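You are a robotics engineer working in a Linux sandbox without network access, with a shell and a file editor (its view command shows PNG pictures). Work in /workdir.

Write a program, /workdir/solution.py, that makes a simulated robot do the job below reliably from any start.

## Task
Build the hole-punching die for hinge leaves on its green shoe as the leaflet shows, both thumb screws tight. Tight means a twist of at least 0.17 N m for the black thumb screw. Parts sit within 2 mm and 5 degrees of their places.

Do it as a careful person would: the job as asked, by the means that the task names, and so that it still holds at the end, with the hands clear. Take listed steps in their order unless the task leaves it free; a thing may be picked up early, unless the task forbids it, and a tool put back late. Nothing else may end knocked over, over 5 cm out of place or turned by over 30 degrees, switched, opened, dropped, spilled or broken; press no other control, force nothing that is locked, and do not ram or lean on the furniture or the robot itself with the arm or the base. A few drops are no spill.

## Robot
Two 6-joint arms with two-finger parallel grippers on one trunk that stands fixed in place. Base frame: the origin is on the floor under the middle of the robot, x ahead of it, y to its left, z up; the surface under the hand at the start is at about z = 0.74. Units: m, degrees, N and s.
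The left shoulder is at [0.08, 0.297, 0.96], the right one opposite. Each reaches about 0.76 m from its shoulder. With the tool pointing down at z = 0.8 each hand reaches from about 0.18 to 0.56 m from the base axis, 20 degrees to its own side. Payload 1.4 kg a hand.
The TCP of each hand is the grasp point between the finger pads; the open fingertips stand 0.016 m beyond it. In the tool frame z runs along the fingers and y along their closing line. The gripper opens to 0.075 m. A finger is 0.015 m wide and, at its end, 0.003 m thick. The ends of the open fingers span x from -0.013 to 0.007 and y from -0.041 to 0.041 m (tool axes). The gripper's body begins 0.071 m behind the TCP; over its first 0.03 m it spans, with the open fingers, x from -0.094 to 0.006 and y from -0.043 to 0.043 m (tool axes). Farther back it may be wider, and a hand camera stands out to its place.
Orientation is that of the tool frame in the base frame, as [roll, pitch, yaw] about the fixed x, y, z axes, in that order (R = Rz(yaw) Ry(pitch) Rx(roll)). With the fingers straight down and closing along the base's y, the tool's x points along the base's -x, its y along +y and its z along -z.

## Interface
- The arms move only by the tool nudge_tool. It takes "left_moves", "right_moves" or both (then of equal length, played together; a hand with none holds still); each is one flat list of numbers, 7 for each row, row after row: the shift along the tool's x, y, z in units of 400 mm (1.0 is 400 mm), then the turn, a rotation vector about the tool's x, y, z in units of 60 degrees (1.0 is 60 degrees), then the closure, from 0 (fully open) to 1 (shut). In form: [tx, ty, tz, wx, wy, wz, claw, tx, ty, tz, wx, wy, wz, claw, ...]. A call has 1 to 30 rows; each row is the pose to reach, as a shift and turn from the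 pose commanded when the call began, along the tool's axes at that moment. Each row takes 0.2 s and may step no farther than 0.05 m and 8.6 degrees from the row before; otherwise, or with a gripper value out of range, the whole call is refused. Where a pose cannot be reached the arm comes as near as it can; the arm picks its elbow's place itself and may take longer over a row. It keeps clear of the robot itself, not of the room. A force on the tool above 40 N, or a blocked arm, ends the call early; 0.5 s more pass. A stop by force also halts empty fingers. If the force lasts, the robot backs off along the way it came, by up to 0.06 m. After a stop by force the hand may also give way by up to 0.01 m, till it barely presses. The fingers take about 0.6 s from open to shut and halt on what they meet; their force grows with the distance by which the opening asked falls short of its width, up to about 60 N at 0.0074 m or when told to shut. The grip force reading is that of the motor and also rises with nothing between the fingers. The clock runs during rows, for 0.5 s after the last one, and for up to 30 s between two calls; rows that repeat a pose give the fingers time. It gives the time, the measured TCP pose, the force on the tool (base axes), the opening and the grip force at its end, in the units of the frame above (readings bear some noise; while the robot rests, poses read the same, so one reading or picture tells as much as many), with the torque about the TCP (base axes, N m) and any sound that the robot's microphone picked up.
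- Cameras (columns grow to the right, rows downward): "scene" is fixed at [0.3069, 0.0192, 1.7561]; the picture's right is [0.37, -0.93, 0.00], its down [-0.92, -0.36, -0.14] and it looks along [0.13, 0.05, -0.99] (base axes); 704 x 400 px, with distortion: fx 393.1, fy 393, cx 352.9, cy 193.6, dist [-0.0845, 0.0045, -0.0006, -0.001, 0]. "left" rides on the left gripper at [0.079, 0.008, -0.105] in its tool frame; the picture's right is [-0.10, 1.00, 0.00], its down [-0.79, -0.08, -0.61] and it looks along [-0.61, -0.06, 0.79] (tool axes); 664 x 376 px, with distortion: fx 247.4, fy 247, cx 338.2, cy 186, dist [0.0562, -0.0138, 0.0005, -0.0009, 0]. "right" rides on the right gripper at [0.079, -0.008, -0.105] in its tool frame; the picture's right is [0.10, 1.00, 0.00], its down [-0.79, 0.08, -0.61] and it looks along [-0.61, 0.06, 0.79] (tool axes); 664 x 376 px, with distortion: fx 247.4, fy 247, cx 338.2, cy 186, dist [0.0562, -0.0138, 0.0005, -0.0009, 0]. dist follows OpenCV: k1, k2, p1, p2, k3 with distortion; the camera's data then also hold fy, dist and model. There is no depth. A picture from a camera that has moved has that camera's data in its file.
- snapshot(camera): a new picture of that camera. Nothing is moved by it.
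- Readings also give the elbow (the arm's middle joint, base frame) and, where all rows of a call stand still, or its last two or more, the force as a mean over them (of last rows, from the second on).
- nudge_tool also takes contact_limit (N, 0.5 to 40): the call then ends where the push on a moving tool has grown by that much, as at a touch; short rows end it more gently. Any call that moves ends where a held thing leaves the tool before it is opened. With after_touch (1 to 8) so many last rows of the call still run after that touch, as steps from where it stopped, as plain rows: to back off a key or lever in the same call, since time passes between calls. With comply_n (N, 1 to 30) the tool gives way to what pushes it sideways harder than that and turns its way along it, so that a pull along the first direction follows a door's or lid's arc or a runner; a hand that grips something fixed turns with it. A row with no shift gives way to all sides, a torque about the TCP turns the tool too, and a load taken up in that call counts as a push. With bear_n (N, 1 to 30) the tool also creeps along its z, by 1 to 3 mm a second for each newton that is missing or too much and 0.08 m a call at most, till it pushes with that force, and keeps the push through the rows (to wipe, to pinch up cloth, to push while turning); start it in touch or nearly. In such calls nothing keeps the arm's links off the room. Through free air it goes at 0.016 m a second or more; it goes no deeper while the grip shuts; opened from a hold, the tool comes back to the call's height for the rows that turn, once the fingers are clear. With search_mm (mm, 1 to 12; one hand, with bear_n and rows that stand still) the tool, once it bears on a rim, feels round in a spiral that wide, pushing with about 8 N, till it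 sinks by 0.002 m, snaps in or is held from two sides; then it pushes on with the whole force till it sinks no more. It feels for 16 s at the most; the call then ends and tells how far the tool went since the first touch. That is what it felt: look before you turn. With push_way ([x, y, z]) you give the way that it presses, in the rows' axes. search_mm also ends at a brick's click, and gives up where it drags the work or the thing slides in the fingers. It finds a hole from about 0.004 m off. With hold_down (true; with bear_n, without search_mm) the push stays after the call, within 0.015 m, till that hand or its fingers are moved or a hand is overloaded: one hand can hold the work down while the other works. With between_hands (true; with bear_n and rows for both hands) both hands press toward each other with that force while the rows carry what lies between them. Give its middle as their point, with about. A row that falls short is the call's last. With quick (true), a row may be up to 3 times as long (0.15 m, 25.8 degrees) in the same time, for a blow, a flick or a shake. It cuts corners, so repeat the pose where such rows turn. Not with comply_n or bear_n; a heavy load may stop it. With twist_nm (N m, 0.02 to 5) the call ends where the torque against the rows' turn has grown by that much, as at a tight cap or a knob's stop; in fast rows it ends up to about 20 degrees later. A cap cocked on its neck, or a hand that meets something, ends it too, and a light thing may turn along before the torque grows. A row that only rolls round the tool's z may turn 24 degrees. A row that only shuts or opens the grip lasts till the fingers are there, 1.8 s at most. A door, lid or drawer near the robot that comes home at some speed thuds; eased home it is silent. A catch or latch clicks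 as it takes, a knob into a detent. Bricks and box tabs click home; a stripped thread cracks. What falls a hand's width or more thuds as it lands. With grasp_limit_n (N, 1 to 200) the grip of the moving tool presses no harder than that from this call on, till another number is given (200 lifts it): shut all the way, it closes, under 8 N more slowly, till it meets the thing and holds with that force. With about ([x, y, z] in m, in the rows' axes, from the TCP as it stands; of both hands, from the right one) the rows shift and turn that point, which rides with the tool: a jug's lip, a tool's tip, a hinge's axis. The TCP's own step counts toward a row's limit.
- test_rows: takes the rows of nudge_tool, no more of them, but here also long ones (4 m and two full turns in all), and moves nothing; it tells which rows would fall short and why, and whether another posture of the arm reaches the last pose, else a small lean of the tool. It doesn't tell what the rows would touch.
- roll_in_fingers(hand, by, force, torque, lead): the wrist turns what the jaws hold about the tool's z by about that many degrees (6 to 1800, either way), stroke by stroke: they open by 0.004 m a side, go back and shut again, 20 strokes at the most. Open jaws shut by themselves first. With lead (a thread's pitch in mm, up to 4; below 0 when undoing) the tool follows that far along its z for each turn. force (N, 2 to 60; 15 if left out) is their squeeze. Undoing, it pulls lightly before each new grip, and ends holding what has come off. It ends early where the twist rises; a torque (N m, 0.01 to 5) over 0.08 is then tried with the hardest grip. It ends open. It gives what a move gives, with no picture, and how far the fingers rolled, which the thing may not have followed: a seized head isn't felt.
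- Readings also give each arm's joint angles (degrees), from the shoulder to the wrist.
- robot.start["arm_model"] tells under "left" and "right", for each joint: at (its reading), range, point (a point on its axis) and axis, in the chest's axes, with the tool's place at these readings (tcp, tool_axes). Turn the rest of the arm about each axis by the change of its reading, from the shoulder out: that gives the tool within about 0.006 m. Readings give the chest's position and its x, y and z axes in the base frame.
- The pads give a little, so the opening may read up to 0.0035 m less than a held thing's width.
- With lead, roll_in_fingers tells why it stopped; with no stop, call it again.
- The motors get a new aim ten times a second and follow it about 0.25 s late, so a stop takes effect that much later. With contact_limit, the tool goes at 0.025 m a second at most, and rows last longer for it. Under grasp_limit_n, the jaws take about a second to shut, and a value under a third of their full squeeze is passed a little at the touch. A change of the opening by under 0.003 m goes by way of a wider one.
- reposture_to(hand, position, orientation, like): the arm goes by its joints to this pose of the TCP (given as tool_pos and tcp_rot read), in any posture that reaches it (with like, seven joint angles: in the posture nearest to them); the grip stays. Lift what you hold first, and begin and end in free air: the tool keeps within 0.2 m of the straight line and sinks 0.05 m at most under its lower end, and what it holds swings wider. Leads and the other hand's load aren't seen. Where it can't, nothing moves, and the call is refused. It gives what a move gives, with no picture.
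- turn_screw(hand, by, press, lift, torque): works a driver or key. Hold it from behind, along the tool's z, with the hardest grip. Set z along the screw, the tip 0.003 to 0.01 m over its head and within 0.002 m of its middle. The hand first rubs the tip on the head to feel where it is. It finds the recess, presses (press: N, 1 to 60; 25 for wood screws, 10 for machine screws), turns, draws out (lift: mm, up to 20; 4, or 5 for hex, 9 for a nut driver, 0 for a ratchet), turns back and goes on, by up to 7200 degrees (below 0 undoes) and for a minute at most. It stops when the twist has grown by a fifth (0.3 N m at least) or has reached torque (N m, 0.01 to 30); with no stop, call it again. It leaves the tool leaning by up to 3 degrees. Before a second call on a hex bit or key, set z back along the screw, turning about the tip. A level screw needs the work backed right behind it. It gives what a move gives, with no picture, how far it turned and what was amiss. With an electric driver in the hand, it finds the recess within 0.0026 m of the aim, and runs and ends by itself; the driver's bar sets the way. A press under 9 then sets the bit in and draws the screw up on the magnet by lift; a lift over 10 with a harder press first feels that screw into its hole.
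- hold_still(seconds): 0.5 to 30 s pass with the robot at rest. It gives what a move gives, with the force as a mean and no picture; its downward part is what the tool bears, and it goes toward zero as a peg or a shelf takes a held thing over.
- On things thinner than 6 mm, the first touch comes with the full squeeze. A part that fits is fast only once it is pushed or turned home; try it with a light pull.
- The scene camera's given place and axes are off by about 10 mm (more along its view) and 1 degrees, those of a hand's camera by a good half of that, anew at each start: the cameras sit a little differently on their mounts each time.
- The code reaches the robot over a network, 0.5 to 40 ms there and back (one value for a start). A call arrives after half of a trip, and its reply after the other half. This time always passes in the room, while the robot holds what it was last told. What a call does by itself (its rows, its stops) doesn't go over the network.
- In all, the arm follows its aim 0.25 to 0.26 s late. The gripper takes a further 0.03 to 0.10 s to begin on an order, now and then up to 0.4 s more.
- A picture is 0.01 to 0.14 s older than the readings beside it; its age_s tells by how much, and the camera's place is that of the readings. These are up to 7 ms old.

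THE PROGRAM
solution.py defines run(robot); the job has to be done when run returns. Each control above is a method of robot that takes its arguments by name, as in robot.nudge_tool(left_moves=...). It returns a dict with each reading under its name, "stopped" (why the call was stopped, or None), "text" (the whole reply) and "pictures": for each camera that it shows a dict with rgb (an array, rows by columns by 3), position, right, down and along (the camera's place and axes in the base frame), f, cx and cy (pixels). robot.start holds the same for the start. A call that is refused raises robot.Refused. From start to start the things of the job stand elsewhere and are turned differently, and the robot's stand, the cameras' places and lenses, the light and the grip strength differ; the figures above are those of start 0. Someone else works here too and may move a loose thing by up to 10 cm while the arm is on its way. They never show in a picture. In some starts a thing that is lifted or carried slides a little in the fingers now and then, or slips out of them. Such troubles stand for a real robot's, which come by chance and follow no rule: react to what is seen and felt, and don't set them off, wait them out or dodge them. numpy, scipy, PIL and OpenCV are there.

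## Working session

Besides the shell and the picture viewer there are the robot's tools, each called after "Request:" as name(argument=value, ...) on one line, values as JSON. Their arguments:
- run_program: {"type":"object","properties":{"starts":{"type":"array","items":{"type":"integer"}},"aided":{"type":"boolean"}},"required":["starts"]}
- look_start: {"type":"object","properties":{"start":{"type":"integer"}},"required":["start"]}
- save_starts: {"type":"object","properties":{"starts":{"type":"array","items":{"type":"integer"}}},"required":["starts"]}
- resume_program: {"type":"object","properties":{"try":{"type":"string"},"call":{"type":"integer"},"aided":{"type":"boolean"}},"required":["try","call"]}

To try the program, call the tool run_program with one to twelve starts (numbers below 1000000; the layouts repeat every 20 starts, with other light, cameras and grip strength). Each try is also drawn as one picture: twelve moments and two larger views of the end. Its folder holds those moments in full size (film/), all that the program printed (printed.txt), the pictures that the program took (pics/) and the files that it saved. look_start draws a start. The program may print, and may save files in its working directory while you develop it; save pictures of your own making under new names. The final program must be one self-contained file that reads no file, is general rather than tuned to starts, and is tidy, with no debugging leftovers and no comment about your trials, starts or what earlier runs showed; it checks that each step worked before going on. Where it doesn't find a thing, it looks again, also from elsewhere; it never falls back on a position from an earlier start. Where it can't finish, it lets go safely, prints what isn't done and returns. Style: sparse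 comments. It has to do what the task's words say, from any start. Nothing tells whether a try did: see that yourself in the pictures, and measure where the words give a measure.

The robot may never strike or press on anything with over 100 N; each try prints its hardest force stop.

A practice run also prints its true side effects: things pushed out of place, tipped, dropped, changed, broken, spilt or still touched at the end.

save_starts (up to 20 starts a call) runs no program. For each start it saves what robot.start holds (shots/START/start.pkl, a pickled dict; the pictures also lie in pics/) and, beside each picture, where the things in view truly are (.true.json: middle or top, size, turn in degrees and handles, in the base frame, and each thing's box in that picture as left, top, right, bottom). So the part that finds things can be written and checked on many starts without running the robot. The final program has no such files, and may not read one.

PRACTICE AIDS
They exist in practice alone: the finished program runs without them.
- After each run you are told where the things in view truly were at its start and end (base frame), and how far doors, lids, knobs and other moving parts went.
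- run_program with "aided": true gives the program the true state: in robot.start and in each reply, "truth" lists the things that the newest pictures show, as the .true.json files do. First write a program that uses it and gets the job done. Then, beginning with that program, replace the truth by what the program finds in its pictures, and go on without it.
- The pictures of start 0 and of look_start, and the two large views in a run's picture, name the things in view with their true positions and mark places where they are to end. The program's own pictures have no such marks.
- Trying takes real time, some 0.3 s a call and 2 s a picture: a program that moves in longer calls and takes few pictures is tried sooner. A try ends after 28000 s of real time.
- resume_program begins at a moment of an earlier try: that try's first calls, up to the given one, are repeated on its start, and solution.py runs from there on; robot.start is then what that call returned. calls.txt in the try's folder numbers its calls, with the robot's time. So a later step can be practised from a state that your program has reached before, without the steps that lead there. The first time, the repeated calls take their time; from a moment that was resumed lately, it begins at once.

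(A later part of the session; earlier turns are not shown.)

```bash
cd /workdir; tail -c +29001 src/f_job.py
```

```text
ts place sits in it after all."""
        home = place.home()
        if kind not in self.missing() or not any(norm((trace - home[0])[:2]) < .04 for trace in self.traces):
            return False
        views = self.peer(home[0] + SHAPES[kind].height * UP, 3)
        self.stir()
        self.refit(views)
        body = self.world.add(kind, *place.home(), [1.5, 1.5, 2.5], 1.5)
        self.refit(views)
        dev('print', 'DROPPED IN?', body, body.certainty(views))  # DEV
        dev('views', views, None)  # DEV
        if body.certainty(views) < SURE or not place.admit(body):
            self.world.bodies.remove(body)
        return body.seat is not None

    def put_down(self, arm, place):
        body = arm.held
        eyes = self.put(arm, place)
        self.detours += 1
        body.loosen(2, 3)
        if self.look(eyes, body) < SEEN + .1 or abs(body.R[2, 2]) < .7:
            self.review(body)
        self.settle(body)

    # Tightening

    def swing_about(self, screw):
        """The hand, its grasp of a screw, and the spins through which it can turn it clockwise."""
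        grasps, home = self.grasps['screw'], self.shoe.point(*screw.seat.point[:2], SCREW_HOME)
        cost = self.shaken(Station(screw, home, EYE, .02, True).costs(grasps)) + grasps.cost[:, None]
        options = []
        for span in (12, 9, 6, 3):
            worst = np.max([np.roll(cost, -k, 2) for k in range(span + 1)], 0)
            options += [(worst.flat[k] + 60 / span, span, *np.unravel_index(k, worst.shape)) for k in np.argsort(worst, None)[:5]]
        for cost, span, a, i, j in sorted(options):
            arm, spins = self.arms[a], np.linspace(j + span, j, 2 * span + 1) * 10
            grasp = [(turn @ grasps.p[i], turn @ grasps.R[i]) for turn in yawed(spins)]
            self.regain(arm)
            if cost < NO_WAY and arm.allows([arm.joints_for(home + p, R).q for p, R in grasp[::span]]):
                dev('print', 'SWING', a, cost, span, lean(-grasps.R[i][:, 2]))  # DEV
                return arm, grasp
        raise Trouble('the hands find no way to turn the screw')

    def tighten(self, screw):
        """Turns a screw stroke by stroke till the fingers slip on it at a twist that is high enough."""
        arm, grasp = self.swing_about(screw)
        poses = lambda: [(np.r_[screw.seat.home()[0][:2], screw.p[2]] + p, R, .05) for p, R in grasp]
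        opening, (p, R, _) = screw.shape.width + 14 * MM, poses()[0]
        arm.set_opening(opening)
        self.travel(arm, p + .02 * UP, R, [arm.joints_for(*pose[:2]).q for pose in poses()[::3]])
        self.sight_screw(arm, screw)
        self.lower(arm, *poses()[0][:2])
        idle = []
        for end in range(STROKE + 1, len(grasp) + 1, STROKE):
            arm.bear(arm.line(*poses()[end - STROKE:end]))
            idle.append(arm.twist)
        twists = [0]
        for _ in range(480 // len(grasp)):
            arm.follow(arm.line(*poses()[end - 1::-1]), 2)
            self.sight_screw(arm, screw)
            try:
                arm.grip(0, min(32 + 10 * sum(t > .4 * TIGHT for t in twists[:-1]), 60))
                end, twist = self.stroke(arm, screw, poses(), idle)
            finally:
                arm.grip(opening)
            twists.append(twist)
            if min(twists[-2:]) > TIGHT:
                break
        self.rise(arm)
        self.sight_screw(arm, screw)
        screw.tight = min(twists[-2:]) > TIGHT and screw.p[2] - self.shoe.p[2] < SCREW_HOME + 2 * MM
        if not screw.tight:
            raise Trouble('the screw does not come tight')

    def stroke(self, arm, screw, poses, idle):
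        """Turns the gripped screw a little at a time, so that the fingers slip only briefly. Returns where it ends, and the twist."""
        if not arm.spans(screw):
            raise Trouble('the fingers missed the screw')
        for end, friction in zip(range(STROKE + 1, len(poses) + 1, STROKE), idle):
            arm.bear(arm.line(*poses[end - STROKE:end]), 3)
            twist = arm.twist - friction
            dev('print', '   stroke', (screw.p - self.shoe.p) @ self.shoe.R / MM, twist, arm.felt)  # DEV
            if twist > TIGHT:
                break
        arm.ease()
        return end, twist

    def sight_screw(self, arm, screw):
        for scale in (1, 3):
            self.stir(scale)
            screw.loosen([0, 0, .6 * scale], 0)
            if self.look([arm], screw) > SEEN:
                return
        self.rise(arm)
        self.check_top()
        raise self.lose(screw)

    def check_top(self):
        plate = self.world.all('top plate')[0]
        views = self.peer(plate.middle(), 3)
        self.stir(2)
        self.refit(views)
        dev('views', views, None)  # DEV
        dev('print', 'CENTRE', [self.stray(s) / MM for s in self.world.all('screw')], plate.certainty(views))  # DEV
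        if plate.certainty(views) < FAIR:
            raise Trouble('the top plate is not to be seen in its place')

    def stray(self, screw):
        """How far the top plate holds a screw from its place."""
        return (self.world.all('top plate')[0].point(*screw.seat.point[:2], .014) - screw.seat.home()[0]) * [1, 1, 0]

    def centre(self):
        """Tightening twists the plates in the play of the pillars. Checks them, and pushes them back by a screw's head."""
        self.check_top()
        screw = max(self.world.all('screw'), key=lambda screw: norm(self.stray(screw)))
        self.centred = norm(self.stray(screw)) < (1.1 + .12 * min(self.detours + self.setbacks, 7)) * MM
        if not self.centred:
            self.detours += 1
            self.nudge(screw, unit(self.stray(screw)))

    def nudge(self, screw, way):
        """Sets the open hand off to one side of a screw and closes it step by step, so that one finger pushes."""
        grasps, offset = self.grasps['screw'], 10 * MM
        grasps = Grasps(grasps.p, grasps.R, grasps.cost, bearing(way) + np.array([90, 270]))
        station = Station(screw, screw.p - offset * way, EYE, .02, True)
        station.gaps = (offset + 5 * MM,) * 2
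        cost = self.shaken(station.costs(grasps)) + grasps.cost[:, None]
        a, i, j = np.unravel_index(cost.argmin(), cost.shape)
        if cost.min() >= NO_WAY:
            raise Trouble('the hands find no way to push the plates')
        arm, opening = self.arms[a], screw.shape.width + 2 * station.gaps[0]
        pose = lambda: (screw.p - offset * way + grasps.spins[j] @ grasps.p[i], grasps.spins[j] @ grasps.R[i])
        arm.set_opening(opening)
        self.travel(arm, pose()[0] + .02 * UP, pose()[1], [arm.joints_for(*pose()).q])
        self.sight_screw(arm, screw)
        self.lower(arm, *pose())
        touch = 2 * (screw.middle() - arm.tool()[0]) @ way + screw.shape.width
        for closed in np.arange(touch - 2 * MM, screw.shape.width, -2.4 * MM):
            arm.grip(closed, 15)
            arm.grip(opening)
            self.sight_screw(arm, screw)
            dev('print', '   nudged', (touch - closed) / 2 / MM, [self.stray(s) / MM for s in self.world.all('screw')])  # DEV
            if self.stray(screw) @ way < .6 * MM:
                break
        self.rise(arm)

    # Planning

    def shaken(self, cost):
        """After setbacks, chance has a say, so that another way is tried."""
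        return cost + self.world.random.random(cost.shape) * min(self.setbacks + self.detours // 3, 3) * 1.5

    def attitude(self, arm, place):
        """The best orientation of the tool for leaving the held part at a place."""
        grasps = Grasps.in_hand(arm.held)
        cost = self.shaken(place.station(arm.held).costs(grasps)[self.arms.index(arm), 0])
        p, R = (x[0] for x in grasps.at(*place.home()))
        for k in np.argsort(cost)[:12]:
            if cost[k] < NO_WAY and arm.allows([arm.joints_for(p[k], R[k]).q]):
                return R[k]
        raise Trouble(f'the hand finds no way to put the {arm.held.kind} down')

    def leaving(self, body, place, grasps, wanted=True):
        """Cost by arm and grasp of leaving a part at a place."""
        return place.station(body).costs(grasps, wanted).min(2) + grasps.cost

    def ways_on(self, body, seat, grasps, wanted=True):
        """Each stand with the cost by arm and grasp of leaving the part there, and the cost of what then remains to do."""
        anew = self.grasps[body.kind]
        onward = self.leaving(body, seat, anew) if seat else np.where(anew.cost < 8, 0, NO_WAY)[None]
        good = onward.min(0) < min(onward.min() + 12, NO_WAY)
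        for stand in stands_for(body):
            there = self.leaving(body, stand, grasps, wanted)
            if there.min() < NO_WAY:
                yield stand, there, HOP + (Station(body, *stand.home(), LIFT, True).costs(anew, good).min(2) + onward).min()

    def choose_top(self, body, seat):
        """Takes that end of a lying part for its top by which it is easier to bring to the seat."""
        grasps, costs = self.grasps[body.kind], []
        onward = np.minimum(self.leaving(body, seat, grasps) if seat else NO_WAY, 2 * HOP + grasps.cost)
        for _ in range(2):
            body.reverse()
            costs.append((Station(body, body.p, body.R, LIFT, True).costs(grasps).min(2) + onward).min())
        if self.shaken(np.array(costs)).argmin() == 0:
            body.reverse()

    def fetch(self, bodies, seat):
        """Grips the part that is easiest to bring to the seat, by way of a stand if need be. Returns the hand or None."""
        grasps = self.grasps[bodies[0].kind]
        for body in bodies:
            if body.shape.round and body.shape.even and abs(body.R[2, 2]) < .7:
                self.choose_top(body, seat)
        taking = np.array([Station(body, body.p, body.R, LIFT, True).costs(grasps) for body in bodies])
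        onward = np.array([self.leaving(body, seat, grasps) if seat else np.full(taking.shape[1:3], NO_WAY) for body in bodies])
        cost = taking + onward[..., None]
        for k, body in enumerate(bodies):
            if taking[k].min() + HOP + 6 < min(cost.min(), NO_WAY):
                for _, there, remaining in self.ways_on(body, seat, grasps, taking[k].min((0, 2)) < NO_WAY):
                    cost[k] = np.minimum(cost[k], taking[k] + there[..., None] + remaining)
        if self.setbacks > 1:
            cost = np.minimum(cost, taking + NO_WAY / 4)
        cost += self.shaken(np.zeros((len(bodies), 2, 1, cost.shape[3]))) + self.shaken(np.zeros((cost.shape[2], 1))) / 2
        for _ in range(30):
            k, a, i, j = np.unravel_index(cost.argmin(), cost.shape)
            if cost.min() >= NO_WAY:
                break
            body, arm, grasp = bodies[k], self.arms[a], (grasps.spins[j] @ grasps.p[i], grasps.spins[j] @ grasps.R[i])
            self.regain(arm)
            if arm.allows([arm.joints_for(body.point(*grasp[0]), body.R @ grasp[1]).q]):
                dev('print', 'TAKE', body, 'arm', a, 'cost', cost.min(), taking[k, a, i, j], 'tilt', lean(-(body.R @ grasp[1])[:, 2]))  # DEV
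                self.take(body, arm, grasp)
                return arm
            cost[k, a, abs(grasps.R - grasps.R[i]).max((1, 2)) < .01, j] = NO_WAY
        return None

    def deliver(self, arm, seat):
        """Brings the held part to the seat, or to a stand from which that is easier."""
        body, grasps, a = arm.held, Grasps.in_hand(arm.held), self.arms.index(arm)
        best = self.leaving(body, seat, grasps)[a, 0] + 8 * body.misses if seat else NO_WAY, seat
        if best[0] > HOP + 6:
            for stand, there, remaining in self.ways_on(body, seat, grasps):
                best = min(best, (self.shaken(there)[a, 0] + remaining, stand), key=lambda way: way[0])
        dev('print', ' PUT cost', best[0], best[1] is seat or best[1].home()[0], body)  # DEV
        if best[0] < NO_WAY and body.misses < 5:
            (self.seat if best[1] is seat else self.put_down)(arm, best[1])
        elif body.misses:
            self.drop_off(arm)
        else:
            self.rise(arm)
            self.sight_load(arm, [arm], 3, 8)
            raise Trouble(f'there is no place for the {body.kind} as it is held')

    def drop_off(self, arm):
        """Lays the held part on a clear spot of the table, as flat as the way it hangs in the fingers allows."""
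        body, points = arm.held, outer_points(arm)
        relief = Relief(self.world.lying())
        x, y, heading, tilt = (a.ravel() for a in np.meshgrid(np.arange(.26, .5, .03), arm.side * np.arange(0, .37, .03),
                                                              np.arange(-90, 91, 30), (-30, -15, 0, 20, 40)))
        R = tool_axes(heading, tilt)
        p = np.c_[x, y, TABLE - (R[:, 2] @ points.T).min(1)]
        upright, fall = (R @ body.R)[:, 2, 2], (p + R @ body.p)[:, 2] + body.shape.lowest(R @ body.R) - TABLE
        cost = depth_in(relief, placed(points, p, R), .02) * 1000 + posture_cost(arm, p, R, .03) + 300 * fall
        k = (cost + 20 * (abs(upright) if body.shape.round else 1 - upright)).argmin()
        self.travel(arm, raised(arm, relief, p[k], R[k], .025), R[k])
        self.set_down(arm)

    def set_down(self, arm):
        """Lowers the held part onto whatever is under it, and lets go."""
        body, (p, R, _) = arm.held, arm.tool()
        depth = depth_in(Relief(self.world.lying()), placed(outer_points(arm), p, R), 0)
        arm.bear(arm.line((p + min(depth - 3 * MM, 0) * UP, R, 6 * MM)))
        arm.ease()
        self.let_go(arm)
        self.lose(body)

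    def loose(self, kind=None):
        return [b for b in self.world.lying() if kind in (b.kind, None) and b.kind not in FIXTURES and not b.seat]

    def move_aside(self, bodies):
        """Takes the first of these parts that can be had to a stand. Tells whether one could."""
        for body in bodies:
            spot = body.middle()
            arm = self.fetch([body], None)
            if arm:
                self.traces.append(spot)
                self.lift(arm)
                self.deliver(arm, None)
                return True
        return False

    def free(self, bodies):
        """Looks anew at parts that cannot be taken, and the next time moves aside what hems them in."""
        gap = lambda other: min(solid.distance((b.middle() - other.p) @ other.R) for b in bodies for solid in other.shape.solids)
        if not (self.setbacks and self.move_aside(sorted([b for b in self.loose() if b not in bodies and gap(b) < .05], key=gap))):
            for body in bodies:
                self.review(body)
                self.settle(body)
            raise Trouble('it cannot be reached')

    def uncover(self, kind):
        """For a part that is not to be seen: lifts a plate that may cover it, else follows the faintest leads."""
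        room = lambda b: -depth_in(Relief(self.world.lying(but=b)), placed(b.shape.lines[b.shape.lines[:, 2] == 0, :3], b.p, b.R)[:, None], 0).min()
        if not self.move_aside([b for b in self.loose() if not b.shape.round and room(b) > 15 * MM]):
            self.seek(kind, LIKELY - .05)
            if not self.loose(kind):
                self.patches, self.setbacks = list(PATCHES + self.world.random.normal(size=3) * [.03, .05, 0]), self.setbacks + 2
                raise Trouble('it is not to be seen')

    def review(self, body):
        """Looks at a part anew from several sides."""
        views = self.peer(body.middle(), 3)
        body.loosen(2, 3)
        self.refit(views)
        dev('views', views, None)  # DEV
        dev('print', '   review', body, body.certainty(views))  # DEV
        if body.certainty(views) < FAIR:
            raise self.lose(body)

    def advance(self):
        """Does the next move of the job."""
        if not self.shoe:
            return self.survey()
        if not self.open_seats():
            slack = [screw for screw in self.world.all('screw') if screw.seat and not screw.tight]
            return self.tighten(slack[0]) if slack else self.centre()
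        kind, y, height, guide = self.open_seats()[0]
        guides = [g for g in self.world.all(guide) if not (SHAPES[kind].round and g.shape.round) or g.seat.point[1] == y * MM]
        seat = Place(self.shoe, np.array([0, y, height]) * MM, guides=guides)
        for arm in self.arms:
            if arm.held:
                self.check_load(arm)
                self.regain(arm)
                return self.deliver(arm, seat if arm.held.kind == kind else None)
        if self.suspects:
            return self.check_guide(self.suspects.pop())
        if self.has_dropped_in(kind, seat):
            return self.traces.clear()
        if self.traces or not self.loose(kind):
            self.seek(kind)
        bodies = self.loose(kind)
        on_shoe = [b for b in bodies if b.middle()[2] > SHOE_TOP and (abs(b.p - self.shoe.p)[:2] < [.04, .098]).all()]
        if not bodies:
            return self.uncover(kind)
        if kind == 'screw' and any(seat.admit(screw) for screw in on_shoe):
            return None
        arm = self.fetch(on_shoe or bodies, seat)
        if not arm:
            return self.free(on_shoe or bodies)
        threaded = self.riders(kind, seat) and norm(seat.offset(arm.held)[:2]) < .01
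        return self.work_in(arm, seat) if threaded else self.lift(arm)

    def open_seats(self):
        """The kinds, heights, guides and places of the parts that are not yet in, in the leaflet's order."""
        filled = {(b.kind, round(b.seat.point[1] / MM)) for b in self.world.bodies if b.seat}
        return [(kind, y, height, guide) for kind, places, height, guide in STEPS for y in places if (kind, y) not in filled]

    def undone(self):
        slack = [f'tightening the screw at {b.seat.point[1] / MM:.0f} mm' for b in self.world.all('screw') if b.seat and not b.tight]
        return [f'the {kind} at {y} mm' for kind, y, *_ in self.open_seats()] + slack + ['centring the plates'] * (not self.centred)

    def build(self):
        while self.undone():
            before, self.setbacks, self.detours = self.undone(), 0, 0
            for _ in range(24):
                try:
                    self.advance()
                except (Trouble, self.robot.Refused, ValueError) as trouble:
                    dev('print', 'TROUBLE', type(trouble).__name__[:4] * (type(trouble) is not Trouble), trouble)  # DEV
                    self.setbacks += 1
                    self.patience -= 1
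                    for arm in self.arms:
                        if arm.held:
                            arm.held.misses += 1
                    if self.setbacks > 9 or not self.patience:
                        raise Trouble(str(trouble))
                if self.undone() != before:
                    dev('checkpoint', self, before[0][4:].replace('tening the ', ''))  # DEV
                    break
            else:
                raise Trouble('moving it about does not help')

    def retire(self):
        """Puts down what is still held, and takes the hands away."""
        for arm in self.arms:
            for step in (self.check_load, lambda arm: self.deliver(arm, None), self.drop_off, self.set_down, self.park):
                try:
                    if arm.held or step == self.park:
                        step(arm)
                except (Trouble, self.robot.Refused, ValueError) as trouble:
                    print(f'The {arm.name} hand: {trouble}.')


def run(robot):
    job = Job(robot)
    try:
        job.build()
        print('The die is built and both screws are tight.')
    except (Trouble, robot.Refused) as trouble:
        print(f'Stopped: {trouble}. Not done: {", ".join(job.undone())}.')
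    finally:
        job.retire()
```

```bash
cd /workdir; cat src/e_plan.py
```

```text
# ---------------------------------------------------------------- planning

def finger_points():
    """Points on the back of one finger, in its own frame."""
    points = []
    for z in (16, 12, 7, 1, -6, -14, -23, -33, -45, -58, -71):
        back, thick = np.interp(z, (-71, -10.5, 16), (-84, -30, -7)), np.interp(z, (-71, -10.5, 16), (33, 7.8, 2.8))
        points += [(x, thick, z) for x in np.linspace(back, 6, int((6 - back) / 9) + 2)] + [(back, 0, z), (6, 0, z)]
    return np.array(points) * MM


FINGER_POINTS = finger_points()
HAND_POINTS = MM * np.vstack([corners(np.linspace(-94, 8, 8), np.linspace(-45, 45, 7), (-70,)),
                              corners((-94, 8), np.linspace(-48, 48, 7), (-88, -106, -125, -150)),
                              corners((-60, -26), (-48, 48), (-100, -150)), corners((20, 35, 50), (-14, 14), (-103,)),
                              corners((66, 83, 100), (-24, -8, 8, 24), (-95, -126)),
                              corners((-85, -44, 0, 35), (-35, 0, 35), (-175, -215))])
ARM_SPHERES = np.array([(0, 0, 0), (-10, 0, -45), (0, 0, -90), (-70, 0, -90), (85, 0, -115), (0, 0, -166), (-44, 0, -166)]) * MM
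ARM_RADII = np.array([20, 40, 50, 78, 30, 45, 40, 40, 40, 40, 40]) * MM
ARM_GAP = .04
NO_WAY = 1e3


def both_fingers(opening):
    """Points on the fingers at one opening, or at each of several."""
    points = FINGER_POINTS + np.multiply.outer(opening, EYE[1] / 2)[..., None, :]
    return np.concatenate([points, points * [1, -1, 1]], -2)


def placed(points, p, R):
    return points.astype(np.float32) @ R.swapaxes(-1, -2).astype(np.float32) + p[..., None, :].astype(np.float32)


def depth_in(relief, X, margin):
    """How far each set of points must rise to clear the things by this margin."""
    return (relief.height(X, margin) - X[..., 2]).max(-1)


def spheres(side, q, p, R):
    """Centres of spheres that cover hand, wrist and forearm."""
    hand = placed(ARM_SPHERES, p, R)
    out = yawed(-side * q[..., 0])[..., 0]
    upper, last = (np.sin(a * DEG)[..., None] * out + np.cos(a * DEG)[..., None] * UP for a in (q[..., 1], q[..., 1:4].sum(-1)))
    elbow, wrist = np.array([.06, .3 * side, .96]) + .02 * out + .264 * upper, hand[..., -1, :] - .074 * last
    return np.concatenate([hand] + [(wrist + (elbow - wrist) * t)[..., None, :] for t in (0, .25, .5, .75)], -2)


def spheres_along(arm, path):
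    poses = [forward(arm.side, q)[:2] for q in path]
    return spheres(arm.side, np.array(path), np.array([p for p, _ in poses]), np.array([R for _, R in poses]))


def gap_between(many, others):
    """For each pose of one arm, the least gap to any of the poses of the other."""
    radii = np.tile(ARM_RADII, len(others))
    return (norm(many[:, :, None] - others.reshape(-1, 3), axis=-1) - ARM_RADII[:, None] - radii).min((1, 2))


def trunk_room(centres):
    """Roughly how far wrist and camera stay from the trunk."""
    wrist, camera = centres[..., 6, :], centres[..., 4, :]
    return np.minimum(np.hypot(wrist[..., 0] - .12, np.maximum(wrist[..., 2] - .97, 0) * .6) - .125,
                      np.hypot(camera[..., 0] - .09, np.maximum(.88 - camera[..., 2], 0)) - .06)


def posture_cost(arm, p, R, lift, least_room=4):
    """How awkward tool poses are for an arm, which must also rise by lift."""
    q = arm.angles(p, R)
    room = np.minimum(joint_room(q), joint_room(arm.angles(p + lift * UP, R)))
    q = np.nan_to_num(q)
    trunk = trunk_room(spheres(arm.side, q, p, R))
    tilt = lean(-R[..., 2])
    cost = (tilt / 35) ** 2 * (1 + (R[..., 2, 0] > 0)) + (q[..., 5] / 90) ** 2 + (np.maximum(16 - room, 0) / 6) ** 2
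    cost += (np.maximum(58 - q[..., 2], 0) / 14) ** 2
    cost += np.maximum(.015 - trunk, 0) * 100 + np.maximum(-arm.side * p[..., 1], 0) * 5
    return np.where((room > least_room) & (trunk > -.03), cost, NO_WAY)


def pad_cover(points, p, R):
    """For each tool pose, how many of the points lie between the pads."""
    x, _, z = np.moveaxis((points - p[:, None]).astype(np.float32) @ R.astype(np.float32) / MM, -1, 0)
    inset = np.minimum(np.minimum(6 - x, 16 - z), (x + 7 + .87 * (16 - z)) * .75)
    return (np.clip(inset / 2 + .5, 0, 1) * (z > -12)).sum(1)


class Grasps:
    """Ways to hold a part: tool poses in its frame, each of which may be spun about its z."""

    def __init__(self, p, R, cost, spins, given=False):
        self.p, self.R, self.cost, self.spins, self.given = p, R, cost, yawed(spins), given

    @classmethod
    def of_round(cls, shape):
        tilt, depth, tip = (a.ravel() for a in np.meshgrid(np.arange(-135, 136, 7.5), (-6, -4, -2, 0, 2, 5, 8, 12), range(3)))
        R = tool_axes(0, tilt)
        p = np.outer(shape.height - depth * MM, UP) - apply(R, np.array([(-1, 0, 8), (-4.5, 0, 13.5), (3.5, 0, 13.5)])[tip] * MM)
        widest = shape.pieces[(shape.pieces[:, ::2] == shape.radius).all(1)][0]
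        contact = pad_cover(np.outer(np.arange(widest[1], widest[3], .5 * MM), UP), p, R) / 2
        good = contact > 4.2
        return cls(p[good], R[good], (12 / contact[good]) ** 2, np.arange(0, 360, 10))

    @classmethod
    def of_plate(cls, shape):
        """Across the width; askew or rolled ones serve to fetch a plate from the edge of the reach."""
        tilt, rise, roll, askew = (a.ravel() for a in np.meshgrid(np.arange(-45, 53, 7.5), (-1, 2, 4, 6), (-12, -6, 0, 6, 12),
                                                                  (-28, -14, 0, 14, 28)))
        R = turned(1, roll) @ tool_axes(90 + askew, tilt)
        p = (np.outer(rise, UP) - apply(R, np.c_[6.5 * np.sign(tilt) - .5, 0 * tilt, 0 * tilt + 16])) * MM
        contact = np.min([pad_cover(corners((x,), np.arange(-50, 50, 2) * MM, np.arange(1, shape.height / MM, 2) * MM), p, R)
                          for x in (-shape.width / 2, shape.width / 2)], 0) / 4
        good, along = contact > 3, np.array([-45, -30, -18, -8, 0, 8, 18, 30, 45])
        cost = (12 / contact[good]) ** 2 + abs(roll[good]) / 2 + abs(askew[good]) / 3
        p = p[good] + np.outer(along, EYE[1])[:, None] * MM
        return cls(np.vstack(p), np.tile(R[good], (len(along), 1, 1)), np.hstack(cost + (along[:, None] / 9) ** 2), [0, 180])

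    @classmethod
    def in_hand(cls, body):
        return cls((-body.p @ body.R)[None], body.R.T[None], np.zeros(1), np.arange(0, 360, 5 if body.shape.round else 180), True)

    def at(self, p, R):
        """Tool poses for every grasp and spin."""
        turn = (R @ self.spins)[None]
        return p + apply(turn, self.p[:, None]), turn @ self.R[:, None]


class Station:
    """A pose at which a part is taken or left, with the cost of each way of holding it there."""

    def __init__(self, body, p, R, lift, taking, guided=False):
        self.world, self.shape, self.p, self.R = body.world, body.shape, p, R
        self.lift, self.taking, self.guided = lift, taking, guided
        others = self.world.lying(but=body)
        middle = p + R @ body.shape.centre
        self.near = Relief(others, middle, (.13, .17), MM)
        self.far = Relief(others, middle, (.3, .3), 3 * MM)
        for solid in body.shape.solids:
            self.far.add(solid, p, R)
        self.gaps = (7 * MM, 3 * MM) if taking else (4 * MM, 2 * MM)

    def slant(self, R):
        """The angle between the fingers' closing line and the width of a plate."""
        return np.arccos(abs(R[..., 1] @ self.R[:, 0]).clip(.5, 1)) * (not self.shape.round)

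    def crowding(self, p, R):
        """The cost of nearness to other things, and the opening that the fingers should have."""
        X = placed(HAND_POINTS, p, R)
        room = -depth_in(self.far, X, 6 * MM)
        cost = np.where(room > 2 * MM, np.maximum(.015 - room, 0) * 150 + (depth_in(self.far, X, 15 * MM) > 0), NO_WAY)
        width = self.shape.width / np.cos(self.slant(R)) + .022 * np.tan(self.slant(R))
        best, openings = np.full(len(p), NO_WAY), width + 2 * self.gaps[0]
        for gap, extra in zip(self.gaps, (0, 1.5)):
            k = np.flatnonzero((cost < NO_WAY) & (best > extra))
            X = placed(both_fingers(width[k] + 2 * gap), p[k], R[k])
            room = -depth_in(self.near, X, MM)
            own = np.where(room > .4 * MM, extra + np.maximum(2 * MM - room, 0) * 500, NO_WAY)
            own += sum(weight * (depth_in(self.near, X, margin * MM) > 0) for margin, weight in ((2, 2), (4, 1), (8, .4)))
            openings[k] = np.where(own < best[k], width[k] + 2 * gap, openings[k])
            best[k] = np.minimum(best[k], own)
        return cost + best, openings

    def opening(self, p, R):
        return self.crowding(p[None], R[None])[1][0]

    def costs(self, grasps, wanted=True):
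        """Cost by arm, grasp and spin. More is put up with for a grasp that is already made."""
        p, R = grasps.at(self.p + UP * (3 * MM if grasps.given else 0 if self.taking else MM), self.R)
        total = np.full((2, *p.shape[:2]), NO_WAY)
        fit = abs(R[..., 2, 1]) < .3 if self.shape.round else self.slant(R) < (5 if self.guided else 90) * DEG
        usable = fit & np.reshape(wanted, (-1, 1)) & (R[..., 2, 2] < -.35) & (p[..., 2] > TABLE)
        p, R = p[usable], R[usable]
        posture = np.array([posture_cost(arm, p, R, self.lift, 1 if grasps.given else 4) for arm in self.world.arms])
        reached = np.flatnonzero(posture.min(0) < NO_WAY)
        for k in np.array_split(reached, len(reached) // 1000 + 1):
            posture[:, k] += self.crowding(p[k], R[k])[0] + (R[k, 2, 1] / .15) ** 2 * self.shape.round
        total[:, usable] = np.minimum(posture, NO_WAY)
        return total


def outer_points(arm):
    opening = max(arm.state.opening, (1 - arm.claw) * FULL_OPENING)
    points = [HAND_POINTS, both_fingers(opening)]
    if arm.held:
        shape = arm.held.shape
        points.append(np.vstack([shape.points, shape.lines[:, :3]]) @ arm.held.R.T + arm.held.p)
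    return np.vstack(points)


def raised(arm, relief, p, R, gap=.012):
    """The lowest point above p, within reach, at which the hand and its load clear the things by a gap."""
    rise = depth_in(relief, placed(outer_points(arm), p, R), 9 * MM + gap / 2) + gap
    rises = np.linspace(np.clip(rise, 0, .2), 0, 12)
    reached = joint_room(arm.angles(p + np.outer(rises, UP), np.tile(R, (12, 1, 1)))) > 2
    return p + UP * rises[reached.argmax()] * reached.any()


def way_out(arm, relief, p, R):
    """p, or a point beside it if the reach ends there below the tops of things."""
    shifts = .035 * corners((0, -1, 1), (0, -1, 1), (0, .5, 1))
    cost = sum(np.maximum(depth_in(relief, placed(outer_points(arm), p + t * shifts, R), t * 12 * MM) + 4 * MM, 0) for t in (.25, .5, 1))
    cost[1:] += MM + NO_WAY * (joint_room(arm.angles(p + shifts, np.tile(R, (len(shifts), 1, 1)))) < 2)[1:]
    return p + shifts[cost.argmin()]


def between(corners_of_path, step=5.):
    path = []
    for a, b in zip(corners_of_path, corners_of_path[1:]):
        count = int(abs(b - a).max() / step) + 1
        path += [a + (b - a) * (k + 1) / count for k in range(count)]
    return path


def crossing(arm, relief, start, goal, gap):
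    """Joint readings that lead over the things from one raised pose to another; slowly if the gap cannot be kept."""
    points, ways = outer_points(arm), []
    lower = min(start[0][2], goal[0][2])
    for rise, back in [(0, 0)] + [(rise, back) for rise in (.025, .05, .08, .11, .14, .18) for back in (0, .7)]:
        ends = []
        for p, R in (start, goal):
            up = max(lower + rise - p[2], 0)
            ends += [(p, R), (p + up * (UP - back * unit((p - arm.shoulder) * [1, 1, 0])), R)]
        if rise and min(joint_room(arm.angles(*pose)) for pose in ends[1::2]) < 2:
            continue
        turns = [arm.joints_for(*ends[k]).q for k in (0, 1, 3, 2)]
        samples = between(turns, 1.5)
        p, R = (np.array(x) for x in zip(*(arm.tool(State(q, arm.state.lag, 0, arm.weight()))[:2] for q in samples)))
        X, trunk = placed(points, p, R), trunk_room(spheres(arm.side, np.array(samples), p, R))
        near, close = depth_in(relief, X, 6 * MM + gap / 2) + gap - 3 * MM, depth_in(relief, X, 12 * MM) + 12 * MM
        cost = np.maximum([near, 20 * close, (min(trunk[0], trunk[-1], 0) - trunk) / 10], 0).sum()
        if close.max() < 11 * MM:
            speed = np.interp(near.max(), (2 * MM, 12 * MM), (6.5, 2.5))
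            ways.append((cost, between(turns[:2]) + turns[1:2] + between(turns[1:3], speed) + between(turns[2:])))
            if cost == 0:
                break
    if not ways:
        raise Trouble('there is no free way')
    return min(ways, key=lambda way: way[0])[1]


def in_sight(world, eye, targets, hands):
    """The share of the target points that nothing hides."""
    seen = np.ones(len(targets), bool)
    solids = [(solid, *b.pose()[:2]) for b in world.bodies for solid in b.shape.solids]
    for solid, p, R in solids + hands:
        seen &= ~solid.hides((eye - p) @ R, (targets - p) @ R, -.3 * MM)
    return seen.mean()


def vantages(arm, relief, target, best_elevation, best_distance):
    """Tool poses from which the arm's camera sees a point past its fingers, with their costs."""
    heading, elevation, distance, aside, above = (a.ravel() for a in np.meshgrid(
        np.arange(-120, 121, 15), (25, 35, 45, 55, 70), (.15, .19, .24, .3, .36), (-35, 0, 35), (14, 27)))
    R = tool_axes(heading + aside, 52.4 + above - elevation)
    eyes = target - distance[:, None] * (yawed(heading) @ turned(1, elevation))[..., 0]
    p = eyes - R @ arm.mount[0]
    cost = posture_cost(arm, p, R, 0) * .3 + abs(distance - best_distance) * 20 + abs(aside) / 100
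    cost += ((elevation - best_elevation) / 25) ** 2
    C = apply((R @ arm.mount[1]).swapaxes(1, 2), target - eyes)
    k = np.flatnonzero((cost < 100) & (abs(C[:, 1] / C[:, 2]) < .6))
    k = k[depth_in(relief, placed(outer_points(arm), p[k], R[k]), 24 * MM) < -.02]
    centres = spheres(arm.side, arm.angles(p[k], R[k]), p[k], R[k])
    free = trunk_room(centres) > .01
    return p[k][free], R[k][free], eyes[k][free], cost[k][free], centres[free]
```

```bash
cd /workdir; cat src/b_see.py
```

```text
# ---------------------------------------------------------------- pictures

class Field:
    """Values for each pixel of a picture, within a span, kept as whole numbers to save memory."""

    def __init__(self, values, span, kind=np.uint8):
        self.zero = np.iinfo(kind).max // 2
        self.unit = span / self.zero
        self.data = (values / self.unit + self.zero + .5).clip(0, 2 * self.zero).astype(kind)

    def values(self):
        return (self.data.astype(np.float32) - self.zero) * self.unit

    def at(self, uv):
        flat = uv.astype(np.float32).reshape(-1, 2)
        rows = np.pad(flat, ((0, 256 - len(flat) % 256), (0, 0))).reshape(-1, 256, 2)
        found = cv2.remap(self.data, rows, None, cv2.INTER_LINEAR, borderMode=cv2.BORDER_REPLICATE)
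        found = found.reshape(rows.size // 2, -1)[:len(flat)].reshape(*uv.shape[:-1], found.size * 2 // rows.size)
        return (found.astype(np.float32) - self.zero) * self.unit


class View:
    """A picture of a hand camera, with the state of its arm."""

    def __init__(self, picture, arm):
        self.rgb, self.arm, self.state = picture['rgb'], arm, arm.state
        self.focal = np.array([picture['f'], picture['fy']])
        self.centre = np.array([picture['cx'], picture['cy']])
        self.dist = np.array(picture['dist'], float)
        self.size = np.array(self.rgb.shape[1::-1])
        self.cache, self.outlines = {}, {}
        self.locate()

    def locate(self):
        self.p, self.R, self.A = self.arm.camera(self.state)
        self.fingers = self.arm.solids(self.state, False)
        p, R, _ = self.arm.tool(self.state)
        self.gripper_row = self.project(p + R @ [.008, 0, -.062])[1]

    def share(self, body):
        """The share of a body's edges that was found in the picture, or -1 if it should not show."""
        return self.outlines[body].fit if body in self.outlines else -1

    def project(self, X):
        return self.pixel((X - self.p) @ self.R)

    def pixel(self, C):
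        z = np.maximum(C[..., 2], 1e-3)
        x, y = C[..., 0] / z, C[..., 1] / z
        r = np.minimum(x * x + y * y, 3)
        k1, k2, p1, p2, k3 = self.dist.tolist()
        (fx, fy), (cx, cy) = self.focal.tolist(), self.centre.tolist()
        return np.stack([(x * k + 2 * p1 * x * y + p2 * (r + 2 * x * x)) * fx + cx,
                         (y * k + p1 * (r + 2 * y * y) + 2 * p2 * x * y) * fy + cy], -1)

    def rays(self, uv):
        K = np.array([[self.focal[0], 0, self.centre[0]], [0, self.focal[1], self.centre[1]], [0, 0, 1]])
        xy = cv2.undistortPoints(np.array(uv, float).reshape(-1, 1, 2), K, self.dist).reshape(-1, 2)
        return np.c_[xy, np.ones(len(xy))] @ self.R.T

    def on_plane(self, uv, z):
        rays = self.rays(uv)
        return self.p + rays * ((z - self.p[2]) / np.minimum(rays[:, 2], -1e-3))[:, None]

    def inside(self, uv):
        u, v = uv[..., 0], uv[..., 1]
        behind_gripper = (v > self.gripper_row) & (abs(u - self.centre[0]) < 270)
        return (u > 4) & (v > 4) & (u < self.size[0] - 5) & (v < self.size[1] - 5) & ~behind_gripper

    @property
    def image(self):
        """Brightness and two colour differences, on a scale on which shade and light count alike."""
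        if 'image' not in self.cache:
            log = cv2.LUT(self.rgb, (np.log(np.arange(256) + 24.) * 100).astype(np.float32))
            self.cache['image'] = Field(cv2.transform(log, np.array([[.3, .4, .3], [.9, -.9, 0], [.4, .4, -.8]])), 600, np.uint16)
        return self.cache['image']

    def edge_field(self, blur):
        """The direction of the edges (as a doubled angle), with their strength levelled."""
        if blur not in self.cache:
            smooth = cv2.GaussianBlur(self.image.values(), (0, 0), .8)
            gx, gy = (cv2.Sobel(smooth, -1, *d, scale=1 / 8) for d in ((1, 0), (0, 1)))
            xx, yy, xy = (cv2.transform(a * b, np.ones((1, 3))) for a, b in ((gx, gx), (gy, gy), (gx, gy)))
            level = np.sqrt(xx + yy + 1e-6) * (np.sqrt(xx + yy) + 4)
            self.cache[blur] = Field(cv2.GaussianBlur(cv2.merge([(xx - yy) / level, 2 * xy / level]), (0, 0), blur), 1)
        return self.cache[blur]

    def agreement(self, uv, normal, blur):
        """How well the picture bears out edges at uv (any leading shape) with these normals."""
        field = self.edge_field(blur).at(uv)
        nx, ny = normal[..., 0], normal[..., 1]
        return field[..., 0] * (nx * nx - ny * ny) + field[..., 1] * 2 * nx * ny

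    def nearest_edge(self, uv, normal, radius, darker):
        """Offset along the normal and strength of the likeliest edge; darker tells which side must be darker."""
        k = np.arange(-2 * radius - 2, 2 * radius + 3) * .5
        line = uv[:, None] + normal[:, None] * k[:, None]
        along = (normal[:, ::-1] * [.8, -.8])[:, None]
        profile = self.image.at(line) / 2 + (self.image.at(line + along) + self.image.at(line - along)) / 4
        slope, k = profile[:, 2:] - profile[:, :-2], k[2:-2]
        g = np.where(darker[:, None] * slope[..., 0] <= 0, norm(slope, axis=2), 0)
        peaks = (g[:, 1:-1] >= g[:, :-2]) & (g[:, 1:-1] > g[:, 2:])
        score = np.sqrt(g[:, 1:-1]) * peaks * np.exp(-(k / radius) ** 2)
        i, j = np.arange(len(uv)), score.argmax(1)
        a, b, c = g[i, j], g[i, j + 1], g[i, j + 2]
        return k[j] + .25 * np.clip((a - c) / np.minimum(a - 2 * b + c, -1e-6), -1, 1), b * (score[i, j] > 0)


class Outline:
    """The edges of one body that a view should show, and how they shift with a twist of the body."""

    def __init__(self, view, body, pose, lines, is_hole):
        self.view, self.body = view, body
        self.origin, self.R, A = pose
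        self.A = A - lever(self.origin - view.p) @ view.A
        self.X, self.step = lines[:, :3] @ self.R.T + self.origin, lines[:, 3:] @ self.R.T
        self.outward = cross(self.step, self.R[:, 2]) * is_hole[:, None]
        self.keep(view.inside(view.project(self.X)) & ((self.X - view.p) @ view.R[:, 2] > .02))

    def keep(self, chosen):
        self.X, self.step, self.outward = self.X[chosen], self.step[chosen], self.outward[chosen]

    def prepare(self):
        view, X = self.view, self.X
        self.uv = view.project(X)
        slope = np.stack([view.project(X + e * 1e-5) - self.uv for e in EYE], -1) / 1e-5
        along = np.einsum('nij,nj->ni', slope, self.step)
        self.weight = np.minimum(norm(along, axis=1) / 3, 1)
        self.normal = unit(along)[:, ::-1] * [-1, 1]
        self.darker = -np.sign(np.einsum('ni,nij,nj->n', self.normal, slope, self.outward))
        self.shift = np.concatenate([slope, cross((X - self.origin)[:, None], slope)], -1)
        self.J = np.einsum('ni,nij->nj', self.normal, self.shift)

    def moved(self, twist):
        return self.view.project((self.X - self.origin) @ rot(twist[3:]).T + self.origin + twist[:3])

    def match(self, twist, radius):
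        """Normal equations for the twist from the edges near the moved outline; sets the share that fits."""
        offset, strength = self.view.nearest_edge(self.moved(twist), self.normal, radius, self.darker)
        trust = strength ** 2 / (strength ** 2 + 7 ** 2)
        self.support = strength ** 2 / (strength ** 2 + 4 ** 2) * np.exp(-(offset / .9) ** 2)
        self.fit = np.average(self.support, weights=self.weight)
        w = self.weight * trust / (1 + (offset / (.25 * radius)) ** 2) / (.25 * radius) ** 2
        return (self.J.T * w) @ self.J, self.J.T @ (w * (offset + self.J @ twist))


def certainty(outlines):
    """How well some views bear out a part. All its quarters must show, which a strip of shade or a long edge does not."""
    if not outlines:
        return 0
    total, weight = np.array([0, 0, 0, .135 * (outlines[0].R[2, 2] > .9)]), np.full(4, .3)
    for o in outlines:
        quarters = o.body.shape.quarters((o.X - o.origin) @ o.R, o.step @ o.R, (o.view.p - o.origin) @ o.R) * o.weight
        quarters /= quarters.sum(1, keepdims=True) + 3
        total += quarters @ o.support
        weight += quarters.sum(1)
    return 1 / np.mean(weight / (total + 1e-6))


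def root_of(covariance):
    values, vectors = np.linalg.eigh(covariance)
    return vectors * np.sqrt(values.clip(0))


def rough_twists(outlines, S, random):
    """Searches the uncertain directions for the twists that lay the outlines on the pictures' edges."""
    root = root_of(S)
    shift = np.concatenate([o.shift @ root[6 * i:6 * i + 6] for i, o in enumerate(outlines)])
    uv, normal, weight = (np.concatenate([getattr(o, name) for o in outlines]) for name in ('uv', 'normal', 'weight'))
    source = np.concatenate([np.full(len(o.X), id(o.view)) for o in outlines])
    thin = max(1, len(uv) // 220)
    shift, uv, normal, weight, source = (x[::thin] for x in (shift, uv, normal, weight, source))
    flat = shift.reshape(-1, len(S))
    values, vectors = np.linalg.eigh(flat.T @ flat / len(uv))
    wide = values > .8 ** 2
    if not wide.any():
        return np.zeros(len(S))
    pixels, basis = np.sqrt(values[wide]), vectors[:, wide]
    modes = (flat @ basis).T.astype(np.float32)
    best = np.zeros((1, len(pixels)))
    widest = float(pixels.max())
    stages = [(np.inf, 3, int(np.clip(8 * widest ** 2, 100, 2500)))] if widest > 2.5 else []
    stages += [(6, 3, 400)] * (widest > 6) + [(3, 3, 300)] * (widest > 6) + [(2, 1.2, 250), (1, 1.2, 150)]
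    for spread, blur, count in stages:
        steps = random.normal(size=(count, len(pixels))) * np.minimum(1.2, spread / pixels)
        trials = np.vstack([best, best[random.integers(len(best), size=count)] + steps])
        at = uv + (trials.astype(np.float32) @ modes).reshape(len(trials), -1, 2)
        score = -.25 * (trials ** 2).sum(1)
        for view in dict.fromkeys(o.view for o in outlines):
            k = source == id(view)
            score += view.agreement(at[:, k], normal[k], blur) @ weight[k] * thin if k.any() else 0
        best = trials[np.argsort(-score)[:12 if spread > 3 else 4]]
    return root @ basis @ best[0]


# ---------------------------------------------------------------- estimate

class Body:
    """A thing with its pose: in the room, or in the tool frame of the arm that holds it."""

    def __init__(self, world, kind, p, R, covariance):
        self.world, self.kind, self.shape = world, kind, SHAPES[kind]
        self.p, self.R = np.array(p, float), R
        self.holder = None
        self.seat = None
        self.tight = False
        self.misses = 0
        self.slot = world.add_states(covariance)

    def pose(self):
        A = np.zeros((6, len(self.world.P)))
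        if self.holder is None:
            A[:, self.slot] = np.eye(6)
            return self.p, self.R, A
        p, R, tool = self.holder.tool()
        A[:, self.slot] = twice(R)
        return p + R @ self.p, R @ self.R, A + lever(R @ self.p) @ tool

    def point(self, x=0., y=0., z=0.):
        p, R, _ = self.pose()
        return p + R @ [x, y, z]

    def middle(self):
        return self.point(*self.shape.centre)

    def correct(self, change):
        self.p, self.R = self.p + change[self.slot][:3], rot(change[self.slot][3:]) @ self.R

    def reverse(self):
        """Takes the top of an even part for its foot."""
        step, A = self.R[:, 2] * self.shape.height, self.pose()[2]
        self.p, self.R = self.p + step, self.R @ turned(1, 180)
        self.world.redefine(self.slot, lever(step) @ A)

    def certainty(self, views):
        return certainty([view.outlines[self] for view in views if self in view.outlines])

    def loosen(self, shift, turn):
        """Adds uncertainty, in mm and degrees: in the room's axes, or in the tool's and about the pads."""
        A = lever(self.p - PADS) if self.holder else np.eye(6)
        self.world.P[self.slot, self.slot] += A @ spread_of(shift, turn) @ A.T

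    def tie(self, base, point, shift, turn):
        """Takes in that the body sits square on a point of another, within so many mm and degrees."""
        (p, R, A), (bp, bR, bA) = self.pose(), base.pose()
        error = np.r_[bp + bR @ point - p, swing(R[:, 2], bR[:, 2]) if self.shape.round else rotvec(bR @ R.T)]
        self.world.observe(A - lever(p - bp) @ bA, error, np.sqrt(np.diag(spread_of(shift, turn))))

    def rest_at(self, height, angle):
        """Takes in that the middle of a round body lies at this height, and that its axis leans by this angle."""
        p, R, A = self.pose()
        r, axis = R @ self.shape.centre, R[:, 2]
        error = np.r_[height - (p + r)[2], swing(axis, yawed(bearing(axis)) @ turned(1, angle)[:, 2])]
        fixed = EYE[:2] if angle % 180 == 0 else unit(cross(UP, axis))[None]
        self.world.observe(np.vstack([lever(r)[2] @ A, fixed @ A[3:]]), np.r_[error[0], fixed @ error[1:]],
                           [.3 * MM] + [.3 * DEG] * len(fixed))

    def touch(self, guide, height):
        """Takes in that the body's foot bears on another body at this height."""
        (p, _, A), (gp, _, gA) = self.pose(), guide.pose()
        self.world.observe((A - lever(p - gp) @ gA)[2:3], [height - p[2]], .8 * MM)

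    def centre_in_hand(self):
        """Takes in that the closing fingers have centred the body, and squared it unless it lay far askew."""
        self.loosen([.5, 3, .4], [8, 1, 8])
        axes = self.R.T[2:] if self.shape.round else self.R.T[1:]
        r = axes.T @ axes @ (PADS - self.p)
        A = np.zeros((len(axes) + 1, len(self.world.P)))
        A[0, self.slot], A[1:, self.slot] = lever(r)[1], np.c_[0 * axes, cross(axes, EYE[1])]
        wedged = max(norm(axes[:, 1]) - 4 * DEG, 0) * (not self.shape.round)
        self.world.observe(A, -np.r_[(self.p + r)[1], axes[:, 1]], [.15 * MM + .005 * wedged] + [.3 * DEG + .6 * wedged] * len(axes))

    def pass_to(self, holder):
        p, R, A = self.pose()
        if holder is not None:
            tp, tR, tool = holder.tool()
            p, R, A = tR.T @ (p - tp), tR.T @ R, twice(tR.T) @ (A - lever(p - tp) @ tool)
        self.p, self.R, self.holder = p, R, holder
        self.world.redefine(self.slot, A)


def spread_of(shift, turn):
    return np.diag(np.r_[np.ones(3) * shift * MM, np.ones(3) * turn * DEG] ** 2)


class World:
    def __init__(self):
        self.P = np.zeros((0, 0))
        self.arms, self.bodies, self.doubts = [], [], []
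        self.random = np.random.default_rng(0)

    def add_states(self, covariance):
        slot = slice(len(self.P), len(self.P) + len(covariance))
        self.P = np.pad(self.P, (0, len(covariance)))
        self.P[slot, slot] = covariance
        return slot

    def add(self, kind, p, R, shift, turn):
        self.bodies.append(Body(self, kind, p, R, spread_of(shift, turn)))
        return self.bodies[-1]

    def suppose(self, kind, p, R):
        """Adds a part as found by a search."""
        if not SHAPES[kind].round:
            return self.add(kind, p, R, 2, 1)
        return self.add(kind, p, R, *(([2, 2, .4], [.6, .6, 2]) if abs(R[2, 2]) < .7 else ([2, 2, 1], 2)))

    def doubt(self, body):
        """Forgets a body; it takes more to believe in one at this place again."""
        self.bodies.remove(body)
        self.doubts.append((body.kind, body.middle()))

    def doubted(self, kind, middle):
        return sum(k == kind and norm(middle - other) < .012 for k, other in self.doubts)

    def all(self, kind):
        return [b for b in self.bodies if b.kind == kind]

    def lying(self, but=None):
        """The bodies that no hand holds."""
        return [b for b in self.bodies if not b.holder and b is not but]

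    def redefine(self, slot, A):
        self.P[slot] = A @ self.P
        self.P[:, slot] = self.P @ A.T

    def correct(self, change):
        for thing in self.arms + self.bodies:
            thing.correct(change)

    def observe(self, A, error, sigma):
        """Takes in that A times the change of the state is error, give or take sigma."""
        PA = self.P @ A.T
        gain = PA @ np.linalg.inv(A @ PA + np.diag(np.ones(len(A)) * np.square(sigma)))
        self.correct(gain @ error)
        self.P -= gain @ PA.T
        self.P = (self.P + self.P.T) / 2

    def outlines(self, view, bodies):
        view.locate()
        poses = {b: b.pose() for b in self.bodies}
        found = []
        for body in bodies:
            p, R, _ = poses[body]
            if norm(p - view.p) < (.45 if body.shape.round else .7):
                found.append(Outline(view, body, poses[body], *body.shape.edges((view.p - p) @ R)))
        found = [o for o in found if len(o.X) >= 8]
        if not found:
            return []
        X = np.vstack([o.X for o in found])
        owner = np.concatenate([np.full(len(o.X), id(o.body)) for o in found])
        seen = np.ones(len(X), bool)
        for body, (p, R, _) in poses.items():
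            near = seen & (norm(cross(unit(X - view.p), p + R @ body.shape.centre - view.p), axis=1) < body.shape.reach + MM)
            for chosen, margin in ((near & (owner == id(body)), -.2 * MM), (near & (owner != id(body)), .6 * MM * body.shape.round - .1 * MM)):
                for solid in body.shape.solids if chosen.any() else ():
                    seen[chosen] &= ~solid.hides((view.p - p) @ R, (X[chosen] - p) @ R, margin)
        for arm in self.arms:
            for solid, p, R in arm.solids(view.state if arm is view.arm else None, arm is not view.arm):
                seen &= ~solid.hides((view.p - p) @ R, (X - p) @ R, MM)
        for o in found:
            o.keep(seen[owner == id(o.body)])
        found = [o for o in found if len(o.X) >= 8]
        for o in found:
            o.prepare()
        return [o for o in found if o.weight.sum() > 4]

    def align(self, outlines):
        """The twists that fit the outlines to their picture, with what the filter needs to take them in."""
        A = np.vstack([o.A for o in outlines])
        PA = self.P @ A.T
        S = A @ PA
        blocks = [slice(6 * i, 6 * i + 6) for i in range(len(outlines))]
        for o, k in zip(outlines, blocks):
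            S[k, k] += spread_of(.6 * norm(o.origin - o.view.p), .03)
        own = np.array([np.sqrt(np.trace(o.shift.mean(0) @ S[k, k] @ o.shift.mean(0).T)) for o, k in zip(outlines, blocks)])
        twists = rough_twists(outlines, S, self.random) if own.max() > 1.5 else np.zeros(len(S))
        for radius in (4, 3, 2, 2) if own.max() > 1.5 else (3, 2, 2):
            H, b = np.zeros_like(S), np.zeros(len(S))
            for o, k in zip(outlines, blocks):
                Hk, bk = o.match(twists[k], radius)
                if radius > 2 or o.fit > .25:
                    H[k, k], b[k] = Hk, bk
            M = np.linalg.inv(np.eye(len(S)) + H @ S)
            twists = S @ M @ b
        for o, k in zip(outlines, blocks):
            o.twist = twists[k]
        return PA @ M @ b, PA @ M @ H @ PA.T

    def fit(self, views, bodies):
        """Corrects the estimate by some pictures, each of which keeps the outlines that it shows."""
        for last in (False, False, True):
            outlines = [o for view in views for o in self.outlines(view, bodies)]
            if not outlines:
                return
            change, learnt = self.align(outlines)
            self.correct(change)
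            if last or max(abs(o.shift @ o.twist).max() for o in outlines) < 6:
                break
        self.P -= (learnt + learnt.T) / 2
        for o in outlines:
            o.view.locate()
            o.view.outlines[o.body] = o

    def trial(self, kind, p, R, views):
        """How well some views bear out a part near this pose, and the pose that fits them. Nothing is taken in."""
        P, body = self.P, self.suppose(kind, p, R)
        outlines = [o for view in views for o in self.outlines(view, [body])]
        if outlines:
            body.correct(self.align(outlines)[0])
        self.P = P
        self.bodies.remove(body)
        return certainty(outlines), body.p, body.R

    def has_room(self, shape, middle, but=None):
        """Whether a part with its middle here keeps out of the other parts."""
        room = max(shape.shaft - 2 * MM, 3 * MM) if shape.round else 3 * MM
        return all(solid.distance((middle - b.pose()[0]) @ b.pose()[1]) > room
                   for b in self.bodies if b.kind not in FIXTURES and b is not but for solid in b.shape.solids)
```

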